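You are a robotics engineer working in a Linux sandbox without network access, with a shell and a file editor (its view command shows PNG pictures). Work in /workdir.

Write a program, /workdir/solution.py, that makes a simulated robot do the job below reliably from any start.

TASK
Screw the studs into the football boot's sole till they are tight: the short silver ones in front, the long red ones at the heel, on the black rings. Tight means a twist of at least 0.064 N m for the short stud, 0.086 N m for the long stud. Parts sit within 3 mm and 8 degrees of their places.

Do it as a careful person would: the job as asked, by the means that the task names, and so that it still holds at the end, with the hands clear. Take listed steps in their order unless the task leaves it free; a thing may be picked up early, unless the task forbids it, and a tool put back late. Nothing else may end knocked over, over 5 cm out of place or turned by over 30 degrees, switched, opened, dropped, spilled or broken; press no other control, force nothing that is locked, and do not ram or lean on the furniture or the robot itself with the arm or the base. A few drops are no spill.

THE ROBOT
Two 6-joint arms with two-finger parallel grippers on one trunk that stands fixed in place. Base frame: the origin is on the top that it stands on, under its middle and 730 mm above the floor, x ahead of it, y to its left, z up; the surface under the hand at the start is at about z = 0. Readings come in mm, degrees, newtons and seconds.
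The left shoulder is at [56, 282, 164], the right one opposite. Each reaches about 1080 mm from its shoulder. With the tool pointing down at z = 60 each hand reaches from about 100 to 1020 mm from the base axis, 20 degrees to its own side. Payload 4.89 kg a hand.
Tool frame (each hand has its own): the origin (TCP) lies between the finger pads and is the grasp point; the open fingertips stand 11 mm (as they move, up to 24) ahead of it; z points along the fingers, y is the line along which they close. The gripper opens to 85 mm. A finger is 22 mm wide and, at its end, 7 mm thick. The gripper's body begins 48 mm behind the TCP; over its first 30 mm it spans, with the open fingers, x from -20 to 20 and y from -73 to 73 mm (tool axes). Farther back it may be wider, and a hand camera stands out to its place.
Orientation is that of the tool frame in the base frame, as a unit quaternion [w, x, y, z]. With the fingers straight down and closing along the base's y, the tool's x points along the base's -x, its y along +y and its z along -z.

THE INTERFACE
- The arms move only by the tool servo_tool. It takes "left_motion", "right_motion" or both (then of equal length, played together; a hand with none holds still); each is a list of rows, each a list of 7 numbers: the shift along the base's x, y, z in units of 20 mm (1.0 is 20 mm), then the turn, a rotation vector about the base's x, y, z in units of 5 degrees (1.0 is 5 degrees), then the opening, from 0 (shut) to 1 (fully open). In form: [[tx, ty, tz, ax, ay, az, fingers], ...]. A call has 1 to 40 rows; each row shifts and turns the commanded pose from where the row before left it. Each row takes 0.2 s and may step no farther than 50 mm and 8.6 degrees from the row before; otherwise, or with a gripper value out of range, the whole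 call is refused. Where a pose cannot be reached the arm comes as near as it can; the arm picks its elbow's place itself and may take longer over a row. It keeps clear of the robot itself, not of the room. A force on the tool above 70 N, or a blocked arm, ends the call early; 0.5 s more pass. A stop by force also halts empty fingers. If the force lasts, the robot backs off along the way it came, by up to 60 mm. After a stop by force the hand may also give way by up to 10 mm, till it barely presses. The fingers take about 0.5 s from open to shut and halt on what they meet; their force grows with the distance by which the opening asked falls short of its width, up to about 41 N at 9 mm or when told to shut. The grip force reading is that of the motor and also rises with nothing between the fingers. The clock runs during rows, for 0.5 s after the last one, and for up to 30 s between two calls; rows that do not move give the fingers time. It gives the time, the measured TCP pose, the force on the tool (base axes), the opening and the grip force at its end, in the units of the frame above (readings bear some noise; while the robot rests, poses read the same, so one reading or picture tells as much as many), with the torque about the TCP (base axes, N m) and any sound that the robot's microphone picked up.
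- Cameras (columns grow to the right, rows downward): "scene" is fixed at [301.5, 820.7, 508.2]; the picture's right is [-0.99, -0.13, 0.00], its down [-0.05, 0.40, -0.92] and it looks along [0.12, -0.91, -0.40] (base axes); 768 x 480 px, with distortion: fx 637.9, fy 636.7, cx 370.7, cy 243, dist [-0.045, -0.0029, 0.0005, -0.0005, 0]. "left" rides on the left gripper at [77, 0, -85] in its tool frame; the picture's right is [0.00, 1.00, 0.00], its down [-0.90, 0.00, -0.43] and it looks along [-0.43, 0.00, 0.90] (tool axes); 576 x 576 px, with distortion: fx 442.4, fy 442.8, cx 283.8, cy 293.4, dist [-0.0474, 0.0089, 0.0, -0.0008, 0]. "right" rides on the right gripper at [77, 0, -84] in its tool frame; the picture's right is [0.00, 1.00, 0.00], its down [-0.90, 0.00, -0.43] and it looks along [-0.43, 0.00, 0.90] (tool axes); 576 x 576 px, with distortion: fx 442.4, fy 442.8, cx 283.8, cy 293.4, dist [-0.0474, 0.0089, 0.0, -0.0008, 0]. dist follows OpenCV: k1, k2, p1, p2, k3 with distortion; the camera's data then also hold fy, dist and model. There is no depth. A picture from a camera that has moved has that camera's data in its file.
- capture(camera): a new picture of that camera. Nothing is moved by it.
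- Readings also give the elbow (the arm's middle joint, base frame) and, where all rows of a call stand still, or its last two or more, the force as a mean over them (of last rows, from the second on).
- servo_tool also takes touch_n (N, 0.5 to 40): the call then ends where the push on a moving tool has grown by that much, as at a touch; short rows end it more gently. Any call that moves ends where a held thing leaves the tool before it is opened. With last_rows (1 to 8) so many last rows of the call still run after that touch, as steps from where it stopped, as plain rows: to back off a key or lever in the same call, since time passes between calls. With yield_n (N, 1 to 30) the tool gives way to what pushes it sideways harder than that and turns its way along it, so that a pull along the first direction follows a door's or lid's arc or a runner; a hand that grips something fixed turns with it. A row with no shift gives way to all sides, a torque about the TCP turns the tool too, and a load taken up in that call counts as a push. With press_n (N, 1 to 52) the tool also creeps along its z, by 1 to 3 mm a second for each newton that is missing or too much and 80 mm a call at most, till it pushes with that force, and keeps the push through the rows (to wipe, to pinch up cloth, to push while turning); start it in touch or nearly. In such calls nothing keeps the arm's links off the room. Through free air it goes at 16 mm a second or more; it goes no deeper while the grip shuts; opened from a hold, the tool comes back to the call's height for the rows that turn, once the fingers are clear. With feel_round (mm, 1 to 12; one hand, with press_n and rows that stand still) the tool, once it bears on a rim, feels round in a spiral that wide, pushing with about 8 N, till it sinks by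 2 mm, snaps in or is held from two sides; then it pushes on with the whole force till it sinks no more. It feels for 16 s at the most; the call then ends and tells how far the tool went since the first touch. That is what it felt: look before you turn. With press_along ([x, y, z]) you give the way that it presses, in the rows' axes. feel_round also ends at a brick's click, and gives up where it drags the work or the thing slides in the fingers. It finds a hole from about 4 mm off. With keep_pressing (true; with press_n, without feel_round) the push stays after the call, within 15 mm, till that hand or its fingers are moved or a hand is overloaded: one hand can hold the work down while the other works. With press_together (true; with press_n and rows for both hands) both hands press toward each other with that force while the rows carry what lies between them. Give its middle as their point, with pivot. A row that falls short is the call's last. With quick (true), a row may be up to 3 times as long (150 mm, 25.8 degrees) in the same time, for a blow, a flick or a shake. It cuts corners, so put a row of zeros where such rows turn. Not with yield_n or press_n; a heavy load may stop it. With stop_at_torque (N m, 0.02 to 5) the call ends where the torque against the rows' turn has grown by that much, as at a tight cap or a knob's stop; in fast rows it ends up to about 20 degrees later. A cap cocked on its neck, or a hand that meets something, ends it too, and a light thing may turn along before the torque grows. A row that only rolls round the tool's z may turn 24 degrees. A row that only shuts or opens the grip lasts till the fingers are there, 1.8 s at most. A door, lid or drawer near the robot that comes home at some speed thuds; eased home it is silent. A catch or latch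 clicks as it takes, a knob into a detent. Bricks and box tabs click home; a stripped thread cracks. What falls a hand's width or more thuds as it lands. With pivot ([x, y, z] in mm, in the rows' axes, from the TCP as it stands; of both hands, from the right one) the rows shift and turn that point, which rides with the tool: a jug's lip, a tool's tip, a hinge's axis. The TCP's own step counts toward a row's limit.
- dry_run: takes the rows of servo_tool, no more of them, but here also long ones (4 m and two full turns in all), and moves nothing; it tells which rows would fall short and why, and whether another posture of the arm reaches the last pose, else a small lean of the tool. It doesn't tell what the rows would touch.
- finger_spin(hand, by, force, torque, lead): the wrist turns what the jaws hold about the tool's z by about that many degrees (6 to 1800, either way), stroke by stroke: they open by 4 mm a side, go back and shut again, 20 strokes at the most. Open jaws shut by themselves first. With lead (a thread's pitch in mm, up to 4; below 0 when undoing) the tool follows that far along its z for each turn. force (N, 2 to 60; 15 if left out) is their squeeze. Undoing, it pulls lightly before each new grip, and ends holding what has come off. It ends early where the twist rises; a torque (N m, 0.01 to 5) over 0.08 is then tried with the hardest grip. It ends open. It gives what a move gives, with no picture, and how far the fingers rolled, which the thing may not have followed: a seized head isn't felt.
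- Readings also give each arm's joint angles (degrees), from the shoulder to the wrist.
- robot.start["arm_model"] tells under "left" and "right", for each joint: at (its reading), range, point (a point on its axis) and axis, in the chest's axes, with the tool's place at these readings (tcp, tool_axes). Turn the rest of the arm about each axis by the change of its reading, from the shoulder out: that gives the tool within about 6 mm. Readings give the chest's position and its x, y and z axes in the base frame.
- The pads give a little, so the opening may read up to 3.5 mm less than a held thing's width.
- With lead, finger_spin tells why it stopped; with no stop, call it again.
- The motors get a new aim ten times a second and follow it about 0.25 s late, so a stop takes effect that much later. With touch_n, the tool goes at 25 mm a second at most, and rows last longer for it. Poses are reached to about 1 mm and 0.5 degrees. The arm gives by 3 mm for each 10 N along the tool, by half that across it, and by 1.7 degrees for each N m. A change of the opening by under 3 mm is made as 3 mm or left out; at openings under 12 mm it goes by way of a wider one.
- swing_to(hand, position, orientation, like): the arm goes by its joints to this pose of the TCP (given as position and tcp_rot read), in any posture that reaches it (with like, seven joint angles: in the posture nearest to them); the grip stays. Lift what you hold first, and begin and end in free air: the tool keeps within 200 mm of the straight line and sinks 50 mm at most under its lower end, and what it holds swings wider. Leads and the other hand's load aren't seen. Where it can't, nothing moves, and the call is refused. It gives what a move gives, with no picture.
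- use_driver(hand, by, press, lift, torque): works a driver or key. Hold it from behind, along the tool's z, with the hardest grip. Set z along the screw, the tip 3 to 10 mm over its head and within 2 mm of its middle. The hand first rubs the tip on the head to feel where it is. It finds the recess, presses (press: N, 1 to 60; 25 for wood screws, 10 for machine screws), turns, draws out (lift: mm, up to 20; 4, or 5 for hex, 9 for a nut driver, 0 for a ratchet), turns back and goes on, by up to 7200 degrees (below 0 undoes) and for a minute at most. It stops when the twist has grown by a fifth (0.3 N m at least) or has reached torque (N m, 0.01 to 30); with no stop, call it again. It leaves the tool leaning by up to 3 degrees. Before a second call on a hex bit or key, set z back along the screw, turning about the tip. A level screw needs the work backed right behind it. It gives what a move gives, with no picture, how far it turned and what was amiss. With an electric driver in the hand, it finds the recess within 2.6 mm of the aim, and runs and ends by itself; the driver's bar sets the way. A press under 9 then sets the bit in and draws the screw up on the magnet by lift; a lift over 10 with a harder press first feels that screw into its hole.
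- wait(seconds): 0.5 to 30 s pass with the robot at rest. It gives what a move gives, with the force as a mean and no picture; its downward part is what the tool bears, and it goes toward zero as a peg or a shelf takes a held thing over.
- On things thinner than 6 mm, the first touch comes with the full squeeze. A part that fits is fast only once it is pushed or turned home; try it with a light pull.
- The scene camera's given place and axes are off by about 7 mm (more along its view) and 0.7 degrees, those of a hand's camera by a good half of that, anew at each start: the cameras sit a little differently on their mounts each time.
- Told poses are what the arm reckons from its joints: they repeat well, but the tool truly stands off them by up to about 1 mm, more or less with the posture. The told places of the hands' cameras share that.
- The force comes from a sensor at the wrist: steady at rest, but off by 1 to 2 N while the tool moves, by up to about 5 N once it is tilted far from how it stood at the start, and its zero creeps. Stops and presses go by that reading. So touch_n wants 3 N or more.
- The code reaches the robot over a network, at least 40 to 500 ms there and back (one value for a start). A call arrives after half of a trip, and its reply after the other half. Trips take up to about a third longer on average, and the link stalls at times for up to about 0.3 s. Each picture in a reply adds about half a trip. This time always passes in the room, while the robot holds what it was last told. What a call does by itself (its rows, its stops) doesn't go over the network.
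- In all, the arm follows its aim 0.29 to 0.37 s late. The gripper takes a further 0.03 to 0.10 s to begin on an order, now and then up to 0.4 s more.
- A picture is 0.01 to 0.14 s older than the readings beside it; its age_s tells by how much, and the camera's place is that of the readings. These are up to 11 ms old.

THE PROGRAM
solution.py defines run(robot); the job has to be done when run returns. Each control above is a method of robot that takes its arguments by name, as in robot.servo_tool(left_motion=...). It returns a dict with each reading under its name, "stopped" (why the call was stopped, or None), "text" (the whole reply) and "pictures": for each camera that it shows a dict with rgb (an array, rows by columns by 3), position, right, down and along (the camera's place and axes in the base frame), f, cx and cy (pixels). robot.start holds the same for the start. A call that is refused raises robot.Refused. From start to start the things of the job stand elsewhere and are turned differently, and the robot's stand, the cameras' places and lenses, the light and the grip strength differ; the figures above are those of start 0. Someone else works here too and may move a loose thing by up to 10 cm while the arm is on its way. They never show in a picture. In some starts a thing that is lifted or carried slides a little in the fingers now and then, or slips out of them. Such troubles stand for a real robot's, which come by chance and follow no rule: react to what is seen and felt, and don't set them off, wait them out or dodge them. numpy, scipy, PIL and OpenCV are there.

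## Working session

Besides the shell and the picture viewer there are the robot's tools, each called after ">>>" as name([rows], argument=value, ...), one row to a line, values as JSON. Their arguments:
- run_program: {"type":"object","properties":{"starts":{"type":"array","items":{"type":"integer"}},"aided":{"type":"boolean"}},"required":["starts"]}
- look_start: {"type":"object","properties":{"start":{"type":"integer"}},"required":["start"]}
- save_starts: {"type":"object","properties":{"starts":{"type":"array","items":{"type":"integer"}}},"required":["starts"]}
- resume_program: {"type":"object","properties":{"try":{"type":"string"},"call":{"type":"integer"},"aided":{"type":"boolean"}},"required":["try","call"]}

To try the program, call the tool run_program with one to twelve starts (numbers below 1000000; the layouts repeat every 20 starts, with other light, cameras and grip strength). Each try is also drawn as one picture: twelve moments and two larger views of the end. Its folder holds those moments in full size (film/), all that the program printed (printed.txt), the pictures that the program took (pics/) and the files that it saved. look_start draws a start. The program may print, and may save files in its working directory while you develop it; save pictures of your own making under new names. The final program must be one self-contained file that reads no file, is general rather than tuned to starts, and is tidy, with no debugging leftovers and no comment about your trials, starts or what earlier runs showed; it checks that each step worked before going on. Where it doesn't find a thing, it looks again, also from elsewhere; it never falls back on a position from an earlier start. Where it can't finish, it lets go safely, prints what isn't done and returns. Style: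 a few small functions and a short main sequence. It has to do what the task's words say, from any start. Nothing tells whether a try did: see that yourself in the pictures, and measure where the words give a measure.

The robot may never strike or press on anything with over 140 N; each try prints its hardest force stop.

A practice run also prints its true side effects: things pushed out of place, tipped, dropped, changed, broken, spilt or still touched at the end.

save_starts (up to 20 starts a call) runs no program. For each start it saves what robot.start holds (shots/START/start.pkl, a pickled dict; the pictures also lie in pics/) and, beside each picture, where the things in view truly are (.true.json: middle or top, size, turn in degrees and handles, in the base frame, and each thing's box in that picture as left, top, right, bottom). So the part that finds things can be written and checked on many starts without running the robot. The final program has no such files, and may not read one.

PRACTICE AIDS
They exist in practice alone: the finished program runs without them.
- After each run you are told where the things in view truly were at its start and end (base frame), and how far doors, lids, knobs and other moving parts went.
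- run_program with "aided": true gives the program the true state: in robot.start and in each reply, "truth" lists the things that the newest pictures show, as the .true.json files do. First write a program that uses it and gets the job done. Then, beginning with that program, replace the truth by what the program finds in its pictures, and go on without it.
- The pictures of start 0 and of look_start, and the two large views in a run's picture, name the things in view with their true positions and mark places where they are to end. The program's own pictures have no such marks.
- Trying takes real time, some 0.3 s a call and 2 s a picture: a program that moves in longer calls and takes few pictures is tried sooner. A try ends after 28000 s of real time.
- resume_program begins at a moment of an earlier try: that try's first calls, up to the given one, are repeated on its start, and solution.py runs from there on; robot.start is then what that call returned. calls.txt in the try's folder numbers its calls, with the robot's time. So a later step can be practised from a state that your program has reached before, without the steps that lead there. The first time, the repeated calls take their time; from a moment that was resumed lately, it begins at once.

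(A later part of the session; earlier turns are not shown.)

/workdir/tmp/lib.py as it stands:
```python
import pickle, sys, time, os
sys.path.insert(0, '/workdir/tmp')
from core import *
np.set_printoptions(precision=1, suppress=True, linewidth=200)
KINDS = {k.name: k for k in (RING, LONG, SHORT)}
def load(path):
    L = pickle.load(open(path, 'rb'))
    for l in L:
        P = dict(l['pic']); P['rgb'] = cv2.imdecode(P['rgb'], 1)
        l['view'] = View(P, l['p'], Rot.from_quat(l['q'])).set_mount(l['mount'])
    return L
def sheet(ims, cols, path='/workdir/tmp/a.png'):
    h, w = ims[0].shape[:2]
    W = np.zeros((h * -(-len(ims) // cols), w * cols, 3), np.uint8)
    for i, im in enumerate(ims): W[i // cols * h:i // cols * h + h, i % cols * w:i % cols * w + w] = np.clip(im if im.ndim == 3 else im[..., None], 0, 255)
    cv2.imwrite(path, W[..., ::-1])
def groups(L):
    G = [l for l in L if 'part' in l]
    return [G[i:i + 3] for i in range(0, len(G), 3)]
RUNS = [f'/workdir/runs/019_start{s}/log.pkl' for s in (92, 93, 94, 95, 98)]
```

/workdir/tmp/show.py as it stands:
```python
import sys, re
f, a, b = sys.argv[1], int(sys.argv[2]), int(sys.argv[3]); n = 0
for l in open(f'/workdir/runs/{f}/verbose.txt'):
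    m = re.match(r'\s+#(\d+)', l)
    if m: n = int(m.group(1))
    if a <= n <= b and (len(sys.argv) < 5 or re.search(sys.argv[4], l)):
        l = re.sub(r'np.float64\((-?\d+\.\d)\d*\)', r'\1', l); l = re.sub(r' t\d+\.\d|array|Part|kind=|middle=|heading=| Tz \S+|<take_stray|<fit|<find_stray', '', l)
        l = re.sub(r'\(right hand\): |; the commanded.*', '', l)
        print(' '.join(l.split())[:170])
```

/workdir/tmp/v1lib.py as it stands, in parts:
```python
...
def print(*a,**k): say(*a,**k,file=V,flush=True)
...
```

>>> run_program(starts=[105,112,113,114,115,116,117,118,119,101], aided=true)

```text
start 105: the program ran to its end; ended at 532 s after 258 calls; force stops 0; side effects: none; picture: runs/021_start105/film.png
truly, at the start (base frame, mm): boot cradle middle [238.0, 80.0, 58.0], turned -158.0 degrees; spacer ring middle [271.0, -216.0, 26.0], turned -90.0 degrees; spacer ring middle [319.0, -216.0, 26.0], turned -90.0 degrees; short stud middle [271.0, -86.0, 20.0], turned -90.0 degrees; short stud middle [319.0, -86.0, 20.0], turned -90.0 degrees; short stud middle [271.0, -130.0, 20.0], turned -90.0 degrees; short stud middle [319.0, -130.0, 20.0], turned -90.0 degrees; long stud middle [271.0, -174.0, 22.0], turned -90.0 degrees; long stud middle [319.0, -174.0, 22.0], turned -90.0 degrees; boot stud leaflet middle [629.0, -57.0, 133.0], turned -94.0 degrees; stud block middle [295.0, -150.0, 14.0], turned -90.0 degrees; pink t-shirt middle [649.0, 414.0, 46.0], its own corners (two of the hem, then the upper outer ends) [[747.0, 371.0, 2.0], [715.0, 390.0, 2.0], [745.0, 453.0, 31.0], [744.0, 440.0, 4.0]], the middle of its top edge [590.0, 435.0, 79.0], 12% lying open
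truly, at the end (base frame, mm): boot cradle middle [238.0, 80.0, 58.0], turned -158.0 degrees; spacer ring middle [333.0, 94.0, 114.0], turned -77.0 degrees; spacer ring middle [319.0, -216.0, 26.0], turned -90.0 degrees; short stud middle [271.0, -86.0, 20.0], turned -90.0 degrees; short stud middle [228.0, 45.0, 121.0], turned 160.0 degrees; short stud middle [271.0, -131.0, 20.0], turned -79.0 degrees; short stud middle [319.0, -130.0, 20.0], turned -90.0 degrees; long stud middle [319.0, -174.0, 22.0], turned -90.0 degrees; stud block middle [295.0, -150.0, 14.0], turned -90.0 degrees
Socket 1: the spacer ring slipped out of the fingers
Socket 1: the long stud slipped out of the fingers
Socket 1: the long stud is not to be seen
Socket 1: the long stud is not to be seen
Socket 1: the long stud is not to be seen
Socket 3: the short stud slipped out of the fingers
Socket 3: stopped in row 12 (right hand): the held thing left the tool; the commanded pose is now the measured one
Not done: the long stud of socket 1

start 112: the program ran to its end; ended at 982 s after 464 calls; force stops 0; side effects: none; picture: runs/021_start112/film.png
truly, at the start (base frame, mm): boot cradle middle [262.0, 195.0, 58.0], turned 94.0 degrees; spacer ring middle [321.0, -166.0, 26.0], turned -90.0 degrees; spacer ring middle [369.0, -166.0, 26.0], turned -90.0 degrees; short stud middle [321.0, -36.0, 20.0], turned -90.0 degrees; short stud middle [369.0, -36.0, 20.0], turned -90.0 degrees; short stud middle [321.0, -80.0, 20.0], turned -90.0 degrees; short stud middle [369.0, -80.0, 20.0], turned -90.0 degrees; long stud middle [321.0, -124.0, 22.0], turned -90.0 degrees; long stud middle [369.0, -124.0, 22.0], turned -90.0 degrees; boot stud leaflet middle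 [706.0, 69.0, 133.0], turned -103.0 degrees; pink t-shirt middle [699.0, 463.0, 46.0], its own corners (two of the hem, then the upper outer ends) [[797.0, 421.0, 2.0], [765.0, 439.0, 2.0], [796.0, 503.0, 31.0], [794.0, 489.0, 4.0]], the middle of its top edge [640.0, 485.0, 79.0], 12% lying open; stud block middle [345.0, -100.0, 14.0], turned -90.0 degrees
truly, at the end (base frame, mm): boot cradle middle [262.0, 194.0, 58.0], turned 94.0 degrees; spacer ring middle [246.0, 99.0, 114.0], turned -124.0 degrees; spacer ring middle [369.0, -166.0, 26.0], turned -90.0 degrees; short stud middle [320.0, -35.0, 20.0], turned -90.0 degrees; short stud middle [321.0, -80.0, 20.0], turned -90.0 degrees; short stud middle [369.0, -79.0, 20.0], turned -91.0 degrees; long stud middle [321.0, -124.0, 22.0], turned -90.0 degrees; long stud middle [246.0, 99.0, 127.0], turned 41.0 degrees
Socket 1: the spacer ring slipped out of the fingers
Socket 1: the spacer ring could not be picked up
Socket 1: the long stud slipped out of the fingers
Socket 1: the long stud does not stay upright
Socket 3: the short stud slipped out of the fingers
Socket 3: the short stud is not to be seen
Socket 3: the short stud is not to be seen
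Socket 3: the short stud is not to be seen
Not done: the short stud of socket 3

start 113: the program ran to its end; ended at 843 s after 376 calls; force stops 0; side effects: none; picture: runs/021_start113/film.png
truly, at the start (base frame, mm): boot cradle middle [409.0, 211.0, 58.0], turned 73.0 degrees; spacer ring middle [321.0, -166.0, 26.0], turned -90.0 degrees; spacer ring middle [369.0, -166.0, 26.0], turned -90.0 degrees; short stud middle [321.0, -36.0, 20.0], turned -90.0 degrees; short stud middle [369.0, -36.0, 20.0], turned -90.0 degrees; short stud middle [321.0, -80.0, 20.0], turned -90.0 degrees; short stud middle [369.0, -80.0, 20.0], turned -90.0 degrees; long stud middle [321.0, -124.0, 22.0], turned -90.0 degrees; long stud middle [369.0, -124.0, 22.0], turned -90.0 degrees; boot stud leaflet middle [695.0, 33.0, 133.0], turned -98.0 degrees; pink t-shirt middle [699.0, 463.0, 46.0], its own corners (two of the hem, then the upper outer ends) [[797.0, 421.0, 2.0], [765.0, 439.0, 2.0], [796.0, 503.0, 31.0], [794.0, 489.0, 4.0]], the middle of its top edge [640.0, 485.0, 79.0], 12% lying open; stud block middle [345.0, -100.0, 14.0], turned -90.0 degrees
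truly, at the end (base frame, mm): boot cradle middle [409.0, 210.0, 58.0], turned 74.0 degrees; spacer ring middle [361.0, 127.0, 114.0], turned -14.0 degrees; spacer ring middle [369.0, -166.0, 26.0], turned -90.0 degrees; short stud middle [321.0, -36.0, 20.0], turned -90.0 degrees; short stud middle [388.0, 240.0, 121.0], turned 98.0 degrees; short stud middle [321.0, -80.0, 20.0], turned -90.0 degrees; short stud middle [369.0, -80.0, 20.0], turned -90.0 degrees; long stud middle [321.0, -124.0, 22.0], turned -90.0 degrees; long stud middle [361.0, 127.0, 127.0], turned -146.0 degrees; boot stud leaflet middle [695.0, 33.0, 133.0], turned -98.0 degrees; stud block middle [345.0, -99.0, 14.0], turned -90.0 degrees; pink t-shirt middle [699.0, 463.0, 46.0], its own corners (two of the hem, then the upper outer ends) [[797.0, 421.0, 2.0], [765.0, 439.0, 2.0], [796.0, 503.0, 31.0], [794.0, 489.0, 4.0]], the middle of its top edge [640.0, 485.0, 79.0], 12% lying open
Socket 1: the spacer ring slipped out of the fingers
Socket 1: the long stud slipped out of the fingers
Socket 1: the long stud does not stay upright
Socket 3: the short stud slipped out of the fingers

start 114: the program ran to its end; ended at 496 s after 258 calls; force stops 0; side effects: none; picture: runs/021_start114/film.png
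truly, at the start (base frame, mm): boot cradle middle [368.0, 183.0, 58.0], turned -158.0 degrees; spacer ring middle [321.0, -166.0, 26.0], turned -90.0 degrees; spacer ring middle [369.0, -166.0, 26.0], turned -90.0 degrees; short stud middle [321.0, -36.0, 20.0], turned -90.0 degrees; short stud middle [369.0, -36.0, 20.0], turned -90.0 degrees; short stud middle [321.0, -80.0, 20.0], turned -90.0 degrees; short stud middle [369.0, -80.0, 20.0], turned -90.0 degrees; long stud middle [321.0, -124.0, 22.0], turned -90.0 degrees; long stud middle [369.0, -124.0, 22.0], turned -90.0 degrees; boot stud leaflet middle [696.0, 81.0, 133.0], turned -104.0 degrees; stud block middle [345.0, -100.0, 14.0], turned -90.0 degrees; pink t-shirt middle [699.0, 463.0, 46.0], its own corners (two of the hem, then the upper outer ends) [[797.0, 421.0, 2.0], [765.0, 439.0, 2.0], [796.0, 503.0, 31.0], [794.0, 489.0, 4.0]], the middle of its top edge [640.0, 485.0, 79.0], 12% lying open
truly, at the end (base frame, mm): boot cradle middle [368.0, 183.0, 58.0], turned -158.0 degrees; spacer ring middle [447.0, 157.0, 14.0], turned -91.0 degrees; spacer ring middle [369.0, -166.0, 26.0], turned -90.0 degrees; short stud middle [321.0, -36.0, 20.0], turned -90.0 degrees; short stud middle [358.0, 147.0, 121.0], turned -145.0 degrees; short stud middle [321.0, -80.0, 20.0], turned -90.0 degrees; short stud middle [369.0, -80.0, 20.0], turned -90.0 degrees; long stud middle [321.0, -124.0, 22.0], turned -90.0 degrees; long stud middle [369.0, -124.0, 22.0], turned -90.0 degrees; stud block middle [345.0, -100.0, 14.0], turned -90.0 degrees; boot stud leaflet middle [696.0, 81.0, 133.0], turned -104.0 degrees
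Socket 1: the spacer ring slipped out of the fingers
Socket 1: the spacer ring is not to be seen
Socket 1: the spacer ring is not to be seen
Socket 1: the spacer ring is not to be seen
Socket 3: the short stud slipped out of the fingers
Not done: the spacer ring of socket 1
Not done: the long stud of socket 1

start 115: the program ran to its end; ended at 410 s after 223 calls; force stops 0; side effects: none; picture: runs/021_start115/film.png
truly, at the start (base frame, mm): boot cradle middle [256.0, 76.0, 58.0], turned -3.0 degrees; spacer ring middle [221.0, -216.0, 26.0], turned -90.0 degrees; spacer ring middle [269.0, -216.0, 26.0], turned -90.0 degrees; short stud middle [221.0, -86.0, 20.0], turned -90.0 degrees; short stud middle [269.0, -86.0, 20.0], turned -90.0 degrees; short stud middle [221.0, -130.0, 20.0], turned -90.0 degrees; short stud middle [269.0, -130.0, 20.0], turned -90.0 degrees; long stud middle [221.0, -174.0, 22.0], turned -90.0 degrees; long stud middle [269.0, -174.0, 22.0], turned -90.0 degrees; boot stud leaflet middle [548.0, -35.0, 133.0], turned -101.0 degrees; stud block middle [245.0, -150.0, 14.0], turned -90.0 degrees
truly, at the end (base frame, mm): boot cradle middle [256.0, 76.0, 58.0], turned -3.0 degrees; spacer ring middle [250.0, -323.0, 2.0], turned -135.0 degrees; spacer ring middle [269.0, -216.0, 26.0], turned -91.0 degrees; short stud middle [222.0, -85.0, 20.0], turned -91.0 degrees; short stud middle [270.0, -86.0, 20.0], turned -91.0 degrees; short stud middle [269.0, -130.0, 20.0], turned -91.0 degrees; long stud middle [221.0, -172.0, 22.0], turned -91.0 degrees; long stud middle [269.0, -174.0, 22.0], turned -91.0 degrees; stud block middle [245.0, -149.0, 14.0], turned -91.0 degrees
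Socket 1: the spacer ring slipped out of the fingers
Socket 1: the way to the spacer ring is blocked
Socket 1: stopped in row 9 (right hand): the arm was blocked (arm near the robot's body); the commanded pose is now the measured one
Socket 1: the way to the spacer ring is blocked
Socket 3: the short stud slipped out of the fingers
Socket 3: the short stud is not to be seen
Socket 3: the short stud is not to be seen
Socket 3: the short stud is not to be seen
Not done: the spacer ring of socket 1
Not done: the long stud of socket 1
Not done: the short stud of socket 3

start 116: the program ran to its end; ended at 592 s after 267 calls; force stops 0; side effects: none; picture: runs/021_start116/film.png
truly, at the start (base frame, mm): boot cradle middle [370.0, 110.0, 58.0], turned 112.0 degrees; spacer ring middle [321.0, -216.0, 26.0], turned -90.0 degrees; spacer ring middle [369.0, -216.0, 26.0], turned -90.0 degrees; short stud middle [321.0, -86.0, 20.0], turned -90.0 degrees; short stud middle [369.0, -86.0, 20.0], turned -90.0 degrees; short stud middle [321.0, -130.0, 20.0], turned -90.0 degrees; short stud middle [369.0, -130.0, 20.0], turned -90.0 degrees; long stud middle [321.0, -174.0, 22.0], turned -90.0 degrees; long stud middle [369.0, -174.0, 22.0], turned -90.0 degrees; boot stud leaflet middle [662.0, -28.0, 133.0], turned -91.0 degrees; stud block middle [345.0, -150.0, 14.0], turned -90.0 degrees
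truly, at the end (base frame, mm): boot cradle middle [370.0, 109.0, 58.0], turned 112.0 degrees; spacer ring middle [384.0, 14.0, 114.0], turned -15.0 degrees; spacer ring middle [369.0, -216.0, 26.0], turned -90.0 degrees; short stud middle [321.0, -86.0, 20.0], turned -90.0 degrees; short stud middle [344.0, -324.0, 8.0], turned 136.0 degrees; short stud middle [321.0, -130.0, 20.0], turned -90.0 degrees; short stud middle [369.0, -129.0, 20.0], turned -91.0 degrees; long stud middle [321.0, -174.0, 22.0], turned -90.0 degrees; long stud middle [384.0, 14.0, 127.0], turned -36.0 degrees; stud block middle [345.0, -150.0, 14.0], turned -90.0 degrees
Socket 1: the spacer ring slipped out of the fingers
Socket 1: the long stud slipped out of the fingers
Socket 3: the short stud slipped out of the fingers
Socket 3: the way to the short stud is blocked
Socket 3: the way to the short stud is blocked
Socket 3: the way to the short stud is blocked
Not done: the short stud of socket 3

start 117: the program ran to its end; ended at 989 s after 430 calls; force stops 0; side effects: none; picture: runs/021_start117/film.png
truly, at the start (base frame, mm): boot cradle middle [306.0, 270.0, 58.0], turned -115.0 degrees; spacer ring middle [271.0, -166.0, 26.0], turned -90.0 degrees; spacer ring middle [319.0, -166.0, 26.0], turned -90.0 degrees; short stud middle [271.0, -36.0, 20.0], turned -90.0 degrees; short stud middle [319.0, -36.0, 20.0], turned -90.0 degrees; short stud middle [271.0, -80.0, 20.0], turned -90.0 degrees; short stud middle [319.0, -80.0, 20.0], turned -90.0 degrees; long stud middle [271.0, -124.0, 22.0], turned -90.0 degrees; long stud middle [319.0, -124.0, 22.0], turned -90.0 degrees; pink t-shirt middle [649.0, 464.0, 46.0], its own corners (two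 of the hem, then the upper outer ends) [[747.0, 421.0, 2.0], [715.0, 440.0, 2.0], [745.0, 503.0, 31.0], [744.0, 490.0, 4.0]], the middle of its top edge [590.0, 485.0, 79.0], 12% lying open; boot stud leaflet middle [623.0, 53.0, 133.0], turned -73.0 degrees; stud block middle [295.0, -100.0, 14.0], turned -90.0 degrees
truly, at the end (base frame, mm): boot cradle middle [307.0, 270.0, 58.0], turned -115.0 degrees; spacer ring middle [368.0, 345.0, 114.0], turned -69.0 degrees; spacer ring middle [319.0, -166.0, 26.0], turned -90.0 degrees; short stud middle [271.0, -36.0, 20.0], turned -90.0 degrees; short stud middle [324.0, 237.0, 121.0], turned -78.0 degrees; short stud middle [271.0, -80.0, 20.0], turned -90.0 degrees; short stud middle [319.0, -80.0, 20.0], turned -90.0 degrees; long stud middle [368.0, 345.0, 127.0], turned 43.0 degrees; long stud middle [319.0, -124.0, 22.0], turned -90.0 degrees; boot stud leaflet middle [623.0, 53.0, 133.0], turned -73.0 degrees; stud block middle [295.0, -100.0, 14.0], turned -90.0 degrees
Socket 1: the spacer ring slipped out of the fingers
Socket 1: the long stud slipped out of the fingers
Socket 1: the long stud does not stay upright
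Socket 3: the short stud slipped out of the fingers

start 118: the program ran to its end; ended at 389 s after 186 calls; force stops 0; side effects: none; picture: runs/021_start118/film.png
truly, at the start (base frame, mm): boot cradle middle [237.0, 183.0, 58.0], turned -13.0 degrees; spacer ring middle [265.0, -165.0, 26.0], turned -90.0 degrees; spacer ring middle [313.0, -165.0, 26.0], turned -90.0 degrees; short stud middle [264.0, -35.0, 20.0], turned -90.0 degrees; short stud middle [312.0, -35.0, 20.0], turned -90.0 degrees; short stud middle [264.0, -79.0, 20.0], turned -90.0 degrees; short stud middle [312.0, -79.0, 20.0], turned -90.0 degrees; long stud middle [264.0, -123.0, 22.0], turned -90.0 degrees; long stud middle [312.0, -123.0, 22.0], turned -90.0 degrees; boot stud leaflet middle [559.0, 75.0, 133.0], turned -97.0 degrees; pink t-shirt middle [649.0, 464.0, 46.0], its own corners (two of the hem, then the upper outer ends) [[747.0, 421.0, 2.0], [715.0, 440.0, 2.0], [745.0, 503.0, 31.0], [744.0, 490.0, 4.0]], the middle of its top edge [590.0, 485.0, 79.0], 12% lying open
truly, at the end (base frame, mm): boot cradle middle [237.0, 183.0, 58.0], turned -13.0 degrees; spacer ring middle [159.0, 189.0, 114.0], turned -89.0 degrees; spacer ring middle [313.0, -165.0, 26.0], turned -90.0 degrees; short stud middle [264.0, -35.0, 20.0], turned -90.0 degrees; short stud middle [265.0, 206.0, 121.0], turned 165.0 degrees; short stud middle [264.0, -79.0, 20.0], turned -90.0 degrees; short stud middle [312.0, -79.0, 20.0], turned -90.0 degrees; long stud middle [264.0, -123.0, 22.0], turned -90.0 degrees; long stud middle [312.0, -123.0, 22.0], turned -90.0 degrees; boot stud leaflet middle [559.0, 75.0, 133.0], turned -97.0 degrees; stud block middle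 [288.0, -99.0, 14.0], turned -90.0 degrees
Socket 1: the spacer ring slipped out of the fingers
Socket 1: the spacer ring could not be picked up
Socket 1: the spacer ring could not be picked up
Socket 1: the spacer ring could not be picked up
Socket 3: the short stud slipped out of the fingers
Not done: the spacer ring of socket 1
Not done: the long stud of socket 1

start 119: the program ran to its end; ended at 654 s after 257 calls; force stops 1, the hardest at 86 N; side effects: none; picture: runs/021_start119/film.png
truly, at the start (base frame, mm): boot cradle middle [287.0, 219.0, 58.0], turned -106.0 degrees; spacer ring middle [221.0, -166.0, 26.0], turned -90.0 degrees; spacer ring middle [269.0, -166.0, 26.0], turned -90.0 degrees; short stud middle [221.0, -36.0, 20.0], turned -90.0 degrees; short stud middle [269.0, -36.0, 20.0], turned -90.0 degrees; short stud middle [221.0, -80.0, 20.0], turned -90.0 degrees; short stud middle [269.0, -80.0, 20.0], turned -90.0 degrees; long stud middle [221.0, -124.0, 22.0], turned -90.0 degrees; long stud middle [269.0, -124.0, 22.0], turned -90.0 degrees; boot stud leaflet middle [545.0, 40.0, 133.0], turned -84.0 degrees; pink t-shirt middle [599.0, 464.0, 46.0], its own corners (two of the hem, then the upper outer ends) [[697.0, 421.0, 2.0], [665.0, 440.0, 2.0], [696.0, 503.0, 31.0], [694.0, 489.0, 4.0]], the middle of its top edge [540.0, 485.0, 79.0], 12% lying open
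truly, at the end (base frame, mm): boot cradle middle [287.0, 219.0, 58.0], turned -106.0 degrees; spacer ring middle [335.0, 304.0, 114.0], turned -95.0 degrees; spacer ring middle [269.0, -166.0, 26.0], turned -90.0 degrees; short stud middle [221.0, -36.0, 20.0], turned -90.0 degrees; short stud middle [309.0, 190.0, 121.0], turned 101.0 degrees; short stud middle [221.0, -80.0, 20.0], turned -90.0 degrees; short stud middle [269.0, -80.0, 20.0], turned -90.0 degrees; long stud middle [145.0, -226.0, 8.0], turned 137.0 degrees; long stud middle [269.0, -124.0, 22.0], turned -90.0 degrees; boot stud leaflet middle [545.0, 40.0, 133.0], turned -84.0 degrees; stud block middle [245.0, -100.0, 14.0], turned -90.0 degrees
Socket 1: the spacer ring slipped out of the fingers
Socket 1: the long stud slipped out of the fingers
Socket 1: the way to the long stud is blocked
Socket 1: stopped in row 3 (right hand): the force on the tool passed its limit at 86 N (the readings are from after the stop); the commanded pose is now the measured one
Socket 1: the way to the long stud is blocked
Socket 3: the short stud slipped out of the fingers
Not done: the long stud of socket 1

start 101: the program ran to its end; ended at 733 s after 344 calls; force stops 0; side effects: none; picture: runs/021_start101/film.png
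truly, at the start (base frame, mm): boot cradle middle [294.0, 213.0, 58.0], turned -33.0 degrees; spacer ring middle [280.0, -165.0, 26.0], turned -86.0 degrees; spacer ring middle [328.0, -162.0, 26.0], turned -86.0 degrees; short stud middle [271.0, -36.0, 20.0], turned -86.0 degrees; short stud middle [319.0, -32.0, 20.0], turned -86.0 degrees; short stud middle [274.0, -80.0, 20.0], turned -86.0 degrees; short stud middle [322.0, -76.0, 20.0], turned -86.0 degrees; long stud middle [277.0, -124.0, 22.0], turned -86.0 degrees; long stud middle [325.0, -120.0, 22.0], turned -86.0 degrees; boot stud leaflet middle [596.0, 71.0, 133.0], turned -93.0 degrees; pink t-shirt middle [649.0, 463.0, 46.0], its own corners (two of the hem, then the upper outer ends) [[747.0, 421.0, 2.0], [715.0, 440.0, 2.0], [746.0, 503.0, 31.0], [744.0, 489.0, 4.0]], the middle of its top edge [590.0, 485.0, 79.0], 12% lying open; stud block middle [299.0, -98.0, 14.0], turned -86.0 degrees
truly, at the end (base frame, mm): boot cradle middle [294.0, 213.0, 58.0], turned -33.0 degrees; spacer ring middle [228.0, 283.0, 114.0], turned 16.0 degrees; spacer ring middle [328.0, -162.0, 26.0], turned -87.0 degrees; short stud middle [272.0, -35.0, 20.0], turned -87.0 degrees; short stud middle [328.0, 225.0, 121.0], turned 41.0 degrees; short stud middle [275.0, -79.0, 20.0], turned -87.0 degrees; short stud middle [323.0, -77.0, 20.0], turned -87.0 degrees; long stud middle [306.0, 563.0, 8.0], turned 77.0 degrees; long stud middle [326.0, -120.0, 22.0], turned -86.0 degrees; boot stud leaflet middle [596.0, 71.0, 133.0], turned -93.0 degrees; stud block middle [300.0, -98.0, 14.0], turned -87.0 degrees
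Socket 1: the spacer ring slipped out of the fingers
Socket 1: the long stud slipped out of the fingers
Socket 1: the long stud is not to be seen
Socket 1: the long stud is not to be seen
Socket 1: the long stud is not to be seen
Socket 3: the short stud slipped out of the fingers
Not done: the long stud of socket 1
```

```bash
cd /workdir; grep -n "86 N\|limit" runs/021_start119/verbose.txt | cut -c1-60; python tmp/show.py 021_start119 90 175 'part_in|plan_gr|TROUBLE pick|pick_up|let_go' | cut -c1-165 | head -26; echo; python tmp/show.py 021_start115 30 110 'part_in|plan_gr|TROUBLE pick|blocked|reach' | cut -c1-165 | head -14
```

```text
216:  #181 t464.4 grip<pick_up<take_stray n3  [136.2, -215.9
217:TROUBLE pick_up: stopped in row 3 (right hand): the forc
218:TROUBLE take_stray: stopped in row 3 (right hand): the f
219:  #182 t466.3 grip<let_go<fit n3  [135.9, -216.0, 38.6] 
220:  #183 t469.0 move<rise<let_go n8  [135.8, -215.9, 189.7
221:  #184 t474.3 move<travel<look_down n21  [157.8, -244.9,
223:  #186 t477.9 move<travel<find_stray n8  [144.0, -224.5,
224:  #187 t479.6 move<find_stray<take_stray n3  [145.4, -22
226:  #189 t482.5 move<find_stray<take_stray n14  [145.3, -2
228:  #191 t484.5 move<find_stray<take_stray n22  [145.3, -2
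232:  #193 t490.7 move<rise<pick_up n6  [145.1, -224.3, 189.
233:  #194 t494.8 move<pick_up<take_stray n15  [141.6, -221.
234:  #195 t501.8 move<pick_up<take_stray n5 {'touch_n': 7} 
235:  #196 t503.3 move<settle<pick_up n2  [141.5, -220.7, 46
236:  #197 t504.8 move<settle<pick_up n2  [140.6, -221.9, 47
237:  #198 t508.3 move<feel_down<pick_up n12 {'touch_n': 4} 
240:  #199 t510.0 grip<let_go<fit n3  [141.1, -221.7, 38.4] 
241:  #200 t512.8 move<rise<let_go n8  [141.0, -222.0, 190.5
242:  #201 t517.7 move<travel<look_down n19  [289.6, 37.4, 1
245:  #203 t520.8 move<take_from_block<fit n6  [270.2, -35.5
248:  #205 t523.0 move<take_from_block<fit n1  [270.4, -34.6
249:  #206 t525.4 move<take_from_block<fit n6 {'touch_n': 5}
250:  #207 t527.3 grip<take_from_block<fit n3  [270.4, -34.7
251:  #208 t529.0 move<take_from_block<fit n3  [270.2, -35.1
253:  #209 t531.1 move<aim<start_thread n5  [270.4, -34.9, 1
254:  #210 t534.0 aim<start_thread<screw_in n9  [311.2, 190.
255:  #211 t536.0 grip<aim<start_thread n3  [311.3, 190.5, 1
256:  #212 t537.9 move<travel<aim n4  [311.0, 190.4, 177.7] 
259:  #213 t539.8 grip<let_go<fit n3  [311.1, 190.4, 177.7] 
260:  #214 t541.4 move<rise<let_go n2  [311.8, 190.3, 190.0]
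261:  #215 t543.9 move<travel<look_down n7  [377.7, 235.1, 2
263:  #217 t547.5 move<travel<look_down n8  [157.6, 235.9, 3
265:  #219 t554.9 move<travel<look_down n27  [378.3, 291.0, 
267:  #221 t558.5 move<travel<look_down n8  [157.9, 290.9, 3
269:  #223 t565.9 move<travel<find_stray n27  [256.8, 261.3,
270:  #224 t567.6 move<find_stray<take_stray n3  [256.8, 261
272:  #226 t572.2 move<find_stray<take_stray n14  [256.7, 26
274:  #228 t577.1 move<find_stray<take_stray n15  [256.3, 26
277:  #230 t588.0 move<travel<look_down n28  [379.3, -3.5, 2
279:  #232 t591.4 move<travel<find_stray n7  [270.6, -30.3, 
280:  #233 t593.1 move<find_stray<take_stray n3  [270.8, -31
282:  #235 t598.0 move<find_stray<take_stray n15  [270.2, -2
284:  #237 t602.9 move<find_stray<take_stray n14  [271.7, -3
288:  #239 t608.2 move<rise<pick_up n3  [271.4, -31.1, 190.5
289:  #240 t613.7 move<pick_up<take_stray n22  [272.0, -29.4
290:  #241 t619.9 move<pick_up<take_stray n4 {'touch_n': 7} 
291:  #242 t621.4 move<settle<pick_up n2  [272.2, -29.2, 67.
292:  #243 t624.9 move<feel_down<pick_up n12 {'touch_n': 4} 
293:  #244 t626.9 grip<pick_up<take_stray n3  [272.0, -29.1,
294:  #245 t628.8 caught<pick_up<take_stray n4  [272.1, -29.
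296:  #246 t631.3 move<rise<pick_up n7  [271.7, -29.5, 189.9
298:  #247 t633.0 move<take_stray<fit n3  [271.6, -28.6, 189
300:  #248 t635.8 move<travel<aim n8  [312.4, 190.6, 178.6] 
302:  #250 t638.5 move<settle<aim n4  [309.9, 191.0, 151.7] 
303:  #251 t639.9 move<settle<aim n2  [309.6, 191.1, 152.6] 
305:  #252 t642.5 start_thread<screw_in<fit n7 {'press_n': 5
306:  #253 t646.3 start_thread<screw_in<fit n14 {'press_n': 
307:  #254 t648.2 caught<start_thread<screw_in n4  [309.7, 1
310:  #255 t650.6 grip<screw_in<fit n3  [309.7, 190.8, 141.6
311:  #256 t652.1 move<screw_in<fit n2  [309.6, 191.0, 182.3
312:  #257 t654.0 move n4  [309.2, 190.6, 280.3] y-108.7 p0.
#111 grip<let_go n3 [335.3, 304.2, 177.9] y61.4 p-0.1 F[-0.3, 0.3, 0.1] op 31.8 0.1 j6 -2.3
#112 move<rise<let_go n2 [335.4, 303.8, 190.6] y61.3 p-0.1 F[-0.1, 0.5, -0.9] op 31.8 0.1 j6 -2.1
part_in -> (('long stud', ([331.88, -50.84, 8.76]), 115.1, lean=110), 125.8)
plan_grasp -> (([330.82, -48.57, 29.26]), -64.8, 0, 72.0)
#130 move<rise<pick_up n6 [332.2, -48.9, 190.3] y-90.1 p-0.5 F[-0.4, 0.7, -0.6] op 31.8 0.1 j6 127.3
#131 move<pick_up n5 [330.6, -48.1, 190.0] y-64.7 p0.4 F[0.1, 0.3, -0.1] op 31.8 0.0 j6 101.6
#132 move<pick_up n5 {'touch_n': 7} [331.1, -48.2, 51.3] y-64.8 p-0.1 F[0.3, 0.2, 0.5] op 31.8 0.1 j6 101.8
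#133 move<settle<pick_up n2 [331.5, -48.2, 49.4] y-64.8 p-0.1 F[-0.3, 0.4, 0.8] op 31.8 0.2 j6 101.8
#134 move<settle<pick_up n2 [330.8, -49.8, 49.3] y-64.8 p0.0 F[0.1, 0.4, 0.5] op 31.8 0.1 j6 101.6
#135 move<settle<pick_up n2 [330.0, -47.8, 49.2] y-64.8 p-0.1 F[-0.2, -0.1, 0.1] op 31.8 0.1 j6 102.0
#136 move<feel_down<pick_up n11 {'touch_n': 4} [331.3, -49.1, 29.2] y-64.8 p-0.1 F[-0.4, 0.1, 0.5] op 31.8 0.1 j6 101.8
#137 grip<pick_up n3 [331.3, -49.1, 29.3] y-64.8 p-0.1 F[-0.5, 0.1, 0.6] op 18.5 42.8 j6 101.8
#138 caught<pick_up n4 [331.1, -49.2, 33.0] y-64.8 p-0.1 F[0.0, 0.4, -0.4] op 18.5 42.4 j6 101.8
#139 move<rise<pick_up n8 [331.0, -49.3, 190.3] y-64.8 p-0.1 F[-0.1, 0.3, -0.8] op 18.5 42.6 j6 101.7
pick_up -> [331.3 -49.1 29.3]
part_in -> (('long stud', ([ 227.37, -249.56, 9.56]), 134.9, lean=110), 101.3)
plan_grasp -> (([ 221.22, -243.39, 28.28]), -45.0, -18, 72.0)
#156 move<rise<pick_up n6 [225.0, -245.9, 189.2] y-90.0 p0.1 F[-0.4, 0.4, -0.2] op 31.8 0.0 j6 102.4
#157 move<pick_up n8 [221.4, -243.2, 189.7] y-45.3 p-18.0 F[0.3, 0.1, -0.1] op 31.8 0.2 j6 77.6
#158 move<pick_up n5 {'touch_n': 7} [221.7, -242.7, 49.9] y-45.3 p-18.0 F[0.2, 0.2, 0.5] op 31.4 0.0 j6 77.6
#159 move<settle<pick_up n2 [221.0, -244.1, 48.9] y-45.4 p-18.2 F[0.1, 0.5, 0.5] op 31.8 0.0 j6 77.8
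#160 move<settle<pick_up n2 [221.5, -242.8, 47.6] y-45.5 p-17.9 F[-0.3, 0.8, 0.5] op 31.4 0.1 j6 77.7
#161 move<settle<pick_up n2 [220.6, -243.3, 48.7] y-45.3 p-18.0 F[-0.2, 0.9, 0.1] op 31.8 0.2 j6 77.8
#162 move<feel_down<pick_up n12 {'touch_n': 4} [221.8, -243.6, 35.7] y-45.3 p-18.1 F[0.8, 0.4, 0.0] op 31.4 0.1 j6 77.8
TROUBLE pick_up: the way to the long stud is blocked
#163 grip<let_go n3 [221.8, -243.6, 35.7] y-45.3 p-18.1 F[0.6, 0.2, 0.2] op 31.4 0.0 j6 77.8

part_in -> (('spacer ring', ([185.57, 33.11, 106.61]), 119.4, lean=0), 45.2)
part_in -> (('spacer ring', ([243.82, 33.44, 109.64]), -67.0, lean=0), 54.3)
part_in -> (('spacer ring', ([343.55, 58.72, -11.96]), -64.0, lean=0), 6.8)
part_in -> (('spacer ring', ([ 203.61, -118.74, 19.29]), -33.9, lean=0), 162.0)
plan_grasp -> (([ 198.61, -118.74, 39.79]), 0.0, 0, 0.0)
#84 move<set_down n6 [246.3, -321.0, 71.5] y-45.0 p0.1 F[-0.1, -0.3, 0.1] op 22.3 38.6 j6 33.6 ["right hand out of reach, approached as far as the arm can: row 4 (ro
#88 move<travel<look_down n22 [191.1, -331.7, 248.6] y22.3 p-0.1 F[0.0, 0.0, -0.4] op 60.5 0.0 j6 -46.0 ["right hand out of reach, approached as far as the arm can: 
#93 move n14 [247.7, -324.0, 84.7] y17.7 p0.2 F[0.0, 0.0, 0.6] op 60.5 0.2 j6 -29.7 ["right hand out of reach, approached as far as the arm can: row 11 (row 11: the 
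#95 move n17 [247.7, -324.0, 84.7] y17.7 p0.2 F[0.2, 0.2, 0.6] op 60.5 0.1 j6 -29.8 ["right hand out of reach, approached as far as the arm can: row 1 (row 1: the ar
part_in -> (('spacer ring', ([ 249.82, -322.86, 2.47]), -75.9, lean=0), 173.2)
plan_grasp -> (([ 249.82, -322.86, 22.97]), -15.9, 0, 0.0)
#99 move<pick_up n5 {'touch_n': 7} [250.1, -323.1, 119.0] y-15.9 p-0.1 F[0.1, 0.0, 0.3] op 32.4 0.0 j6 4.3 ["right hand out of reach, approached as far as the arm ca
#100 move<settle<pick_up n8 [250.0, -323.1, 119.0] y-15.9 p-0.1 F[0.0, 0.0, 0.3] op 32.4 0.1 j6 4.3 ["right hand out of reach, approached as far as the arm can: row 
#101 move<settle<pick_up n8 [250.0, -323.1, 119.0] y-15.9 p-0.1 F[0.1, 0.1, 0.0] op 32.4 0.0 j6 4.3 ["right hand out of reach, approached as far as the arm can: row 
```

```bash
cd /workdir; python tmp/show.py 021_start119 165 181 'part_in|plan_gr|TROUBLE pick|pick_up|LOOK.*tilt' | cut -c1-150; python tmp/show.py 021_start119 140 155 'LOOK.*tilt|set_down' | cut -c1-150;  cd tmp; cat > t15.py <<'EOF'
from lib import *
L = load('../runs/021_start119/log.pkl')
V = [l for l in L if l['tag'].startswith('find_stray') and 146 < l['call'] < 176]
sheet([cv2.resize(l['view'].rgb, (400, 400)) for l in V], 3)
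EOF
python t15.py
```

```text
#169 LOOK 48 find_stray ['long stud [140.0, -223.0, 8.0] tilt 105']
#171 LOOK 49 find_stray ['long stud [140.0, -223.0, 8.0] tilt 105']
#173 LOOK 50 find_stray ['long stud [140.0, -223.0, 8.0] tilt 105']
part_in -> (('long stud', ([ 142.55, -223.16, 8.84]), 138.6, lean=110), 123.4)
plan_grasp -> (([ 136.01, -217.41, 27.57]), -41.3, -18, 72.0)
#174 move<rise<pick_up n6 [139.9, -222.0, 190.4] y58.3 p0.0 F[0.3, 0.3, -0.4] op 31.8 0.0 j6 -28.8
#175 move<pick_up n15 [136.2, -217.4, 190.0] y-41.6 p-18.1 F[0.2, 0.2, -0.3] op 31.8 0.1 j6 95.4
#176 move<pick_up n5 {'touch_n': 7} [136.0, -217.9, 49.5] y-41.6 p-17.8 F[-0.3, 0.4, -0.3] op 31.8 0.1 j6 94.9
#177 move<settle<pick_up n2 [135.7, -216.7, 47.4] y-41.5 p-18.3 F[0.0, 0.0, 0.1] op 31.8 0.0 j6 95.6
#178 move<settle<pick_up n2 [136.1, -217.8, 48.4] y-41.6 p-17.8 F[-0.1, 0.3, -0.3] op 31.8 0.1 j6 94.9
#179 move<settle<pick_up n2 [136.1, -217.7, 47.7] y-41.5 p-18.3 F[-0.3, 0.4, 0.2] op 31.8 0.0 j6 95.4
#180 move<feel_down<pick_up n12 {'touch_n': 4} [136.2, -217.3, 32.7] y-41.6 p-17.8 F[0.0, 0.2, 0.4] op 31.8 0.0 j6 95.0
#181 grip<pick_up n3 [136.2, -215.9, 38.5] y-41.7 p-17.8 F[-0.2, 0.7, 0.5] op 0.0 34.6 j6 95.3 ['stops so far: 1, the hardest at 86 N', 'stopped in ro
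TROUBLE pick_up: stopped in row 3 the force on the tool passed its limit at 86 N (the readings are from after the stop)
#140 move<travel<set_down n9 [249.9, -272.6, 189.8] y-45.3 p0.1 F[0.4, 0.8, -0.2] op 18.5 42.8 j6 49.4
#141 move<set_down n12 [249.5, -273.3, 44.5] y-45.6 p71.8 F[0.5, 1.3, -0.8] op 18.5 43.1 j6 6.3
#142 move<feel_down<set_down n21 {'touch_n': 4} [249.3, -273.1, 24.8] y-45.7 p72.2 F[0.6, 1.8, 1.8] op 18.5 43.4 j6 6.7 ["stopped in row 12 the force 
#143 move<feel_down<set_down n11 {'touch_n': 4} [249.4, -273.1, 24.4] y-45.6 p71.9 F[0.9, 1.3, -0.3] op 18.5 42.7 j6 6.8 ["stopped in row 3 the force 
#144 feel_down<set_down n1 [249.5, -273.2, 24.8] y-45.6 p72.1 F[0.5, 1.1, -0.6] op 18.5 42.9 j6 6.4
#145 grip<set_down n3 [249.4, -273.2, 24.8] y-45.6 p72.2 F[0.6, 1.5, -0.7] op 31.4 0.2 j6 6.3
#146 move<rise<set_down n8 [248.8, -273.6, 190.1] y-45.6 p72.2 F[0.7, 1.4, -0.9] op 31.4 0.0 j6 6.3
#151 LOOK 44 find_stray ['long stud [225.0, -249.0, 8.0] tilt 105']
#153 LOOK 45 find_stray ['long stud [225.0, -249.0, 8.0] tilt 105']
```

View /workdir/tmp/a.png

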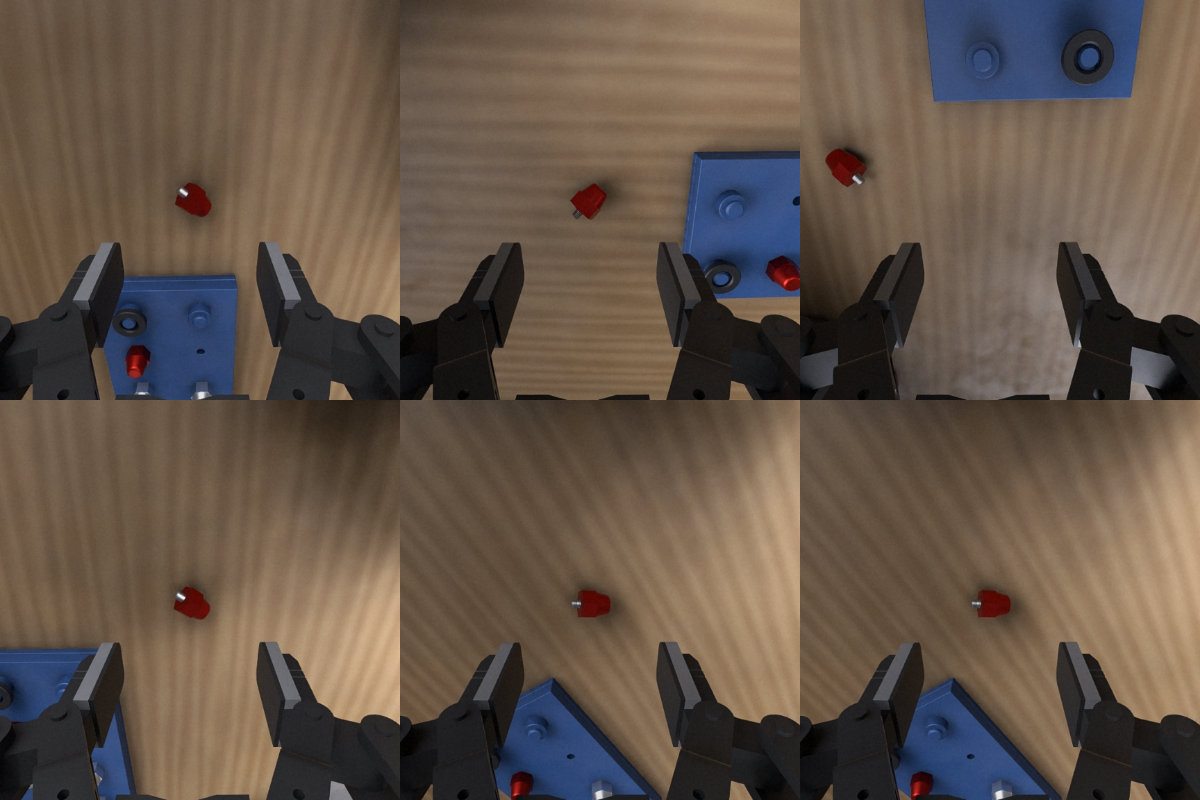

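```bash
cd /workdir; python tmp/show.py 021_start116 205 240 'part_in|plan_gr|TROUBLE pick|touch_n.*pick_up|pick_up.*touch_n' | cut -c1-190 | head -12; for s in 113 117; do echo; python tmp/show.py 021_start$s 90 260 'part_in|plan_gr|LOOK.*find_stray.*tilt|feel_down<set_down n1 ' | grep -v "spacer" | awk '/LOOK/{k=$0; sub(/.*\[.long stud/,"",k); if (k==p) next; p=k} {print}' | cut -c1-100 | head -24; done; echo;  python tmp/show.py 021_start118 30 75 'part_in|plan_gr|TROUBLE pick|pick_up|LOOK.*tilt' | cut -c1-130 | tail -12
```

```text
part_in -> (('short stud', ([ 343.58, -324.13, 8.25]), -133.9, lean=90), 120.7)
plan_grasp -> (([ 337.53, -330.4 , 26.98]), 46.0, -18, 72.0)
#224 move<pick_up n5 {'touch_n': 7} [337.6, -330.3, 70.8] y46.2 p-18.0 F[1.1, -0.1, 0.7] op 32.0 0.2 j6 -72.2 ["right hand out of reach, approached as far as the arm can:
#228 move<feel_down<pick_up n23 {'touch_n': 4} [337.5, -330.3, 70.8] y46.1 p-17.9 F[1.3, -0.4, 0.8] op 32.0 0.0 j6 -72.2
TROUBLE pick_up: the way to the short stud is blocked
part_in -> (('short stud', ([ 343.61, -324.09, 8.42]), -133.6, lean=90), 119.9)
plan_grasp -> (([ 337.6 , -330.4 , 27.15]), 46.3, -18, 72.0)

#115 LOOK 37 find_stray ['long stud [361.0, 37.0, 8.0] tilt 90']
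part_in -> (('long stud', ([360.09, 35.72, 7.45]), 47.7, lean=90), 113.9)
plan_grasp -> (([355.04, 30.17, 27.95]), 47.7, 0, -20.0)
#140 LOOK 41 find_stray ['long stud [357.0, -288.0, 8.0] tilt 105']
part_in -> (('long stud', ([ 355.72, -286.2 , 8.79]), -43.6, lean=110), 122.4)
plan_grasp -> (([ 362.02, -292.21, 27.52]), 136.3, -18, 72.0)
#165 LOOK 45 find_stray ['long stud [317.0, -247.0, 8.0] tilt 105']
part_in -> (('long stud', ([ 318.09, -248.1 , 8.55]), 136.6, lean=110), 123.8)
plan_grasp -> (([ 311.75, -242.12, 27.27]), -43.3, -18, 72.0)
part_in -> (('long stud', ([ 318.26, -248.65, 8.79]), 137.5, lean=110), 123.5)
plan_grasp -> (([ 311.83, -242.77, 27.52]), -42.4, -18, 72.0)
#214 LOOK 53 find_stray ['long stud [316.0, -244.0, 8.0] tilt 105']
part_in -> (('long stud', ([ 316.05, -244. , 8.16]), 127.2, lean=90), 113.3)
plan_grasp -> (([ 310.78, -237.07, 26.88]), -52.7, -18, 72.0)
#238 LOOK 57 find_stray ['long stud [316.0, -247.0, 8.0] tilt 105']
part_in -> (('long stud', ([ 317.43, -248.18, 8.96]), 137.8, lean=110), 124.8)
plan_grasp -> (([ 310.97, -242.33, 27.69]), -42.1, -18, 72.0)

#91 LOOK 26 find_stray ['long stud [312.0, 6.0, 8.0] tilt 90']
part_in -> (('long stud', ([311.36, 5.47, 7.25]), 34.2, lean=90), 126.0)
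plan_grasp -> (([306.45, 12.67, 25.97]), -55.7, -18, -18.0)
#111 LOOK 28 find_stray ['long stud [301.0, -280.0, 8.0] tilt 90']
part_in -> (('long stud', ([ 300.22, -281.19, 7.39]), 44.6, lean=90), 130.9)
plan_grasp -> (([ 306.41, -275.07, 26.12]), -135.3, -18, 72.0)
#136 LOOK 32 find_stray ['long stud [305.0, -271.0, 8.0] tilt 105']
part_in -> (('long stud', ([ 304.64, -269.23, 8.51]), -62.9, lean=110), 124.8)
plan_grasp -> (([ 308.6 , -276.99, 27.23]), 117.0, -18, 72.0)
#161 LOOK 36 find_stray ['long stud [268.0, -247.0, 8.0] tilt 105']
part_in -> (('long stud', ([ 269.34, -248.3 , 8.45]), 135.5, lean=110), 126.4)
plan_grasp -> (([ 263.13, -242.19, 27.18]), -44.4, -18, 72.0)
#185 LOOK 40 find_stray ['long stud [269.0, -245.0, 8.0] tilt 105']
part_in -> (('long stud', ([ 269.15, -245.11, 7.73]), 131.2, lean=90), 110.8)
plan_grasp -> (([ 263.4 , -238.56, 26.46]), -48.7, -18, 72.0)
#209 LOOK 44 find_stray ['long stud [268.0, -246.0, 8.0] tilt 105']
part_in -> (('long stud', ([ 269.53, -247.44, 8.68]), 134.8, lean=110), 126.3)
plan_grasp -> (([ 263.38, -241.27, 27.4 ]), -45.1, -18, 72.0)
part_in -> (('long stud', ([ 268.1 , -245.92, 7.92]), 133.9, lean=90), 111.5)
plan_grasp -> (([ 262.06, -239.64, 26.64]), -46.0, -18, 72.0)
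#259 LOOK 52 find_stray ['long stud [269.0, -247.0, 8.0] tilt 105']

part_in -> (('spacer ring', ([159.66, 188.25, 114.91]), 63.0, lean=0), 179.1)
plan_grasp -> (([159.66, 188.25, 135.41]), 63.0, 0, 0.0)
#66 move<rise<pick_up n2 [160.6, 187.0, 196.3] y-90.2 p-0.1 F[0.8, 0.1, 0.7] op 31.9 0.0 j6 158.2
#67 move<pick_up n22 [160.0, 189.2, 195.9] y63.3 p-0.0 F[0.9, 0.8, -0.2] op 31.9 0.0 j6 4.9
#68 move<pick_up n2 {'touch_n': 7} [159.5, 187.9, 158.0] y63.2 p-0.0 F[0.4, 1.1, 0.3] op 31.9 0.0 j6 5.0
#69 move<settle<pick_up n2 [160.3, 188.3, 155.2] y63.2 p-0.0 F[0.3, 0.6, 0.9] op 31.9 0.1 j6 4.9
#70 move<settle<pick_up n2 [159.3, 187.8, 155.4] y63.2 p-0.0 F[0.7, 0.3, 0.8] op 31.9 0.0 j6 5.0
#71 move<feel_down<pick_up n12 {'touch_n': 4} [159.5, 188.3, 138.9] y63.1 p-0.1 F[0.2, 1.7, 0.7] op 31.9 0.5 j6 5.0 ["stopped in r
#72 move<feel_down<pick_up n3 {'touch_n': 4} [159.4, 188.5, 138.7] y63.1 p-0.0 F[0.1, 1.5, 0.9] op 31.9 0.4 j6 5.0 ["stopped in ro
#73 feel_down<pick_up n1 [159.4, 188.4, 138.8] y63.2 p-0.0 F[0.4, 1.0, 0.7] op 31.9 0.1 j6 5.0
#74 grip<pick_up n3 [159.2, 188.4, 140.2] y63.2 p-0.0 F[0.6, -0.1, 2.8] op 0.0 15.2 j6 5.0
TROUBLE pick_up: the spacer ring could not be picked up
```

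```bash
cd /workdir/tmp; cat > t16.py <<'EOF'
from lib import *
import collections
for s, name in ((105, 'long stud'), (112, 'short stud'), (115, 'short stud'), (114, 'spacer ring')):
    L = load(f'../runs/021_start{s}/log.pkl')
    c = collections.Counter(tuple(np.round(t['centre']).astype(int).tolist()) for l in L if 'find_stray' in l['tag'] for t in l['truth'] if t['name'] == name and not 19 < t['centre'][2] < 27)
    print(s, c.most_common(4))
EOF
python t16.py; cd ..; python tmp/show.py 021_start112 330 390 'part_in' | cut -c1-100;  python tmp/show.py 021_start105 80 140 'part_in' | cut -c1-100
```

```text
105 [((527, 52, 8), 48)]
112 [((-8, 301, 8), 39)]
115 [((373, -5, 8), 36)]
114 [((447, 157, 14), 70)]
part_in -> (('long stud', ([ 336.58, -265.26, 9.71]), 163.8, lean=0), 156.9)
```

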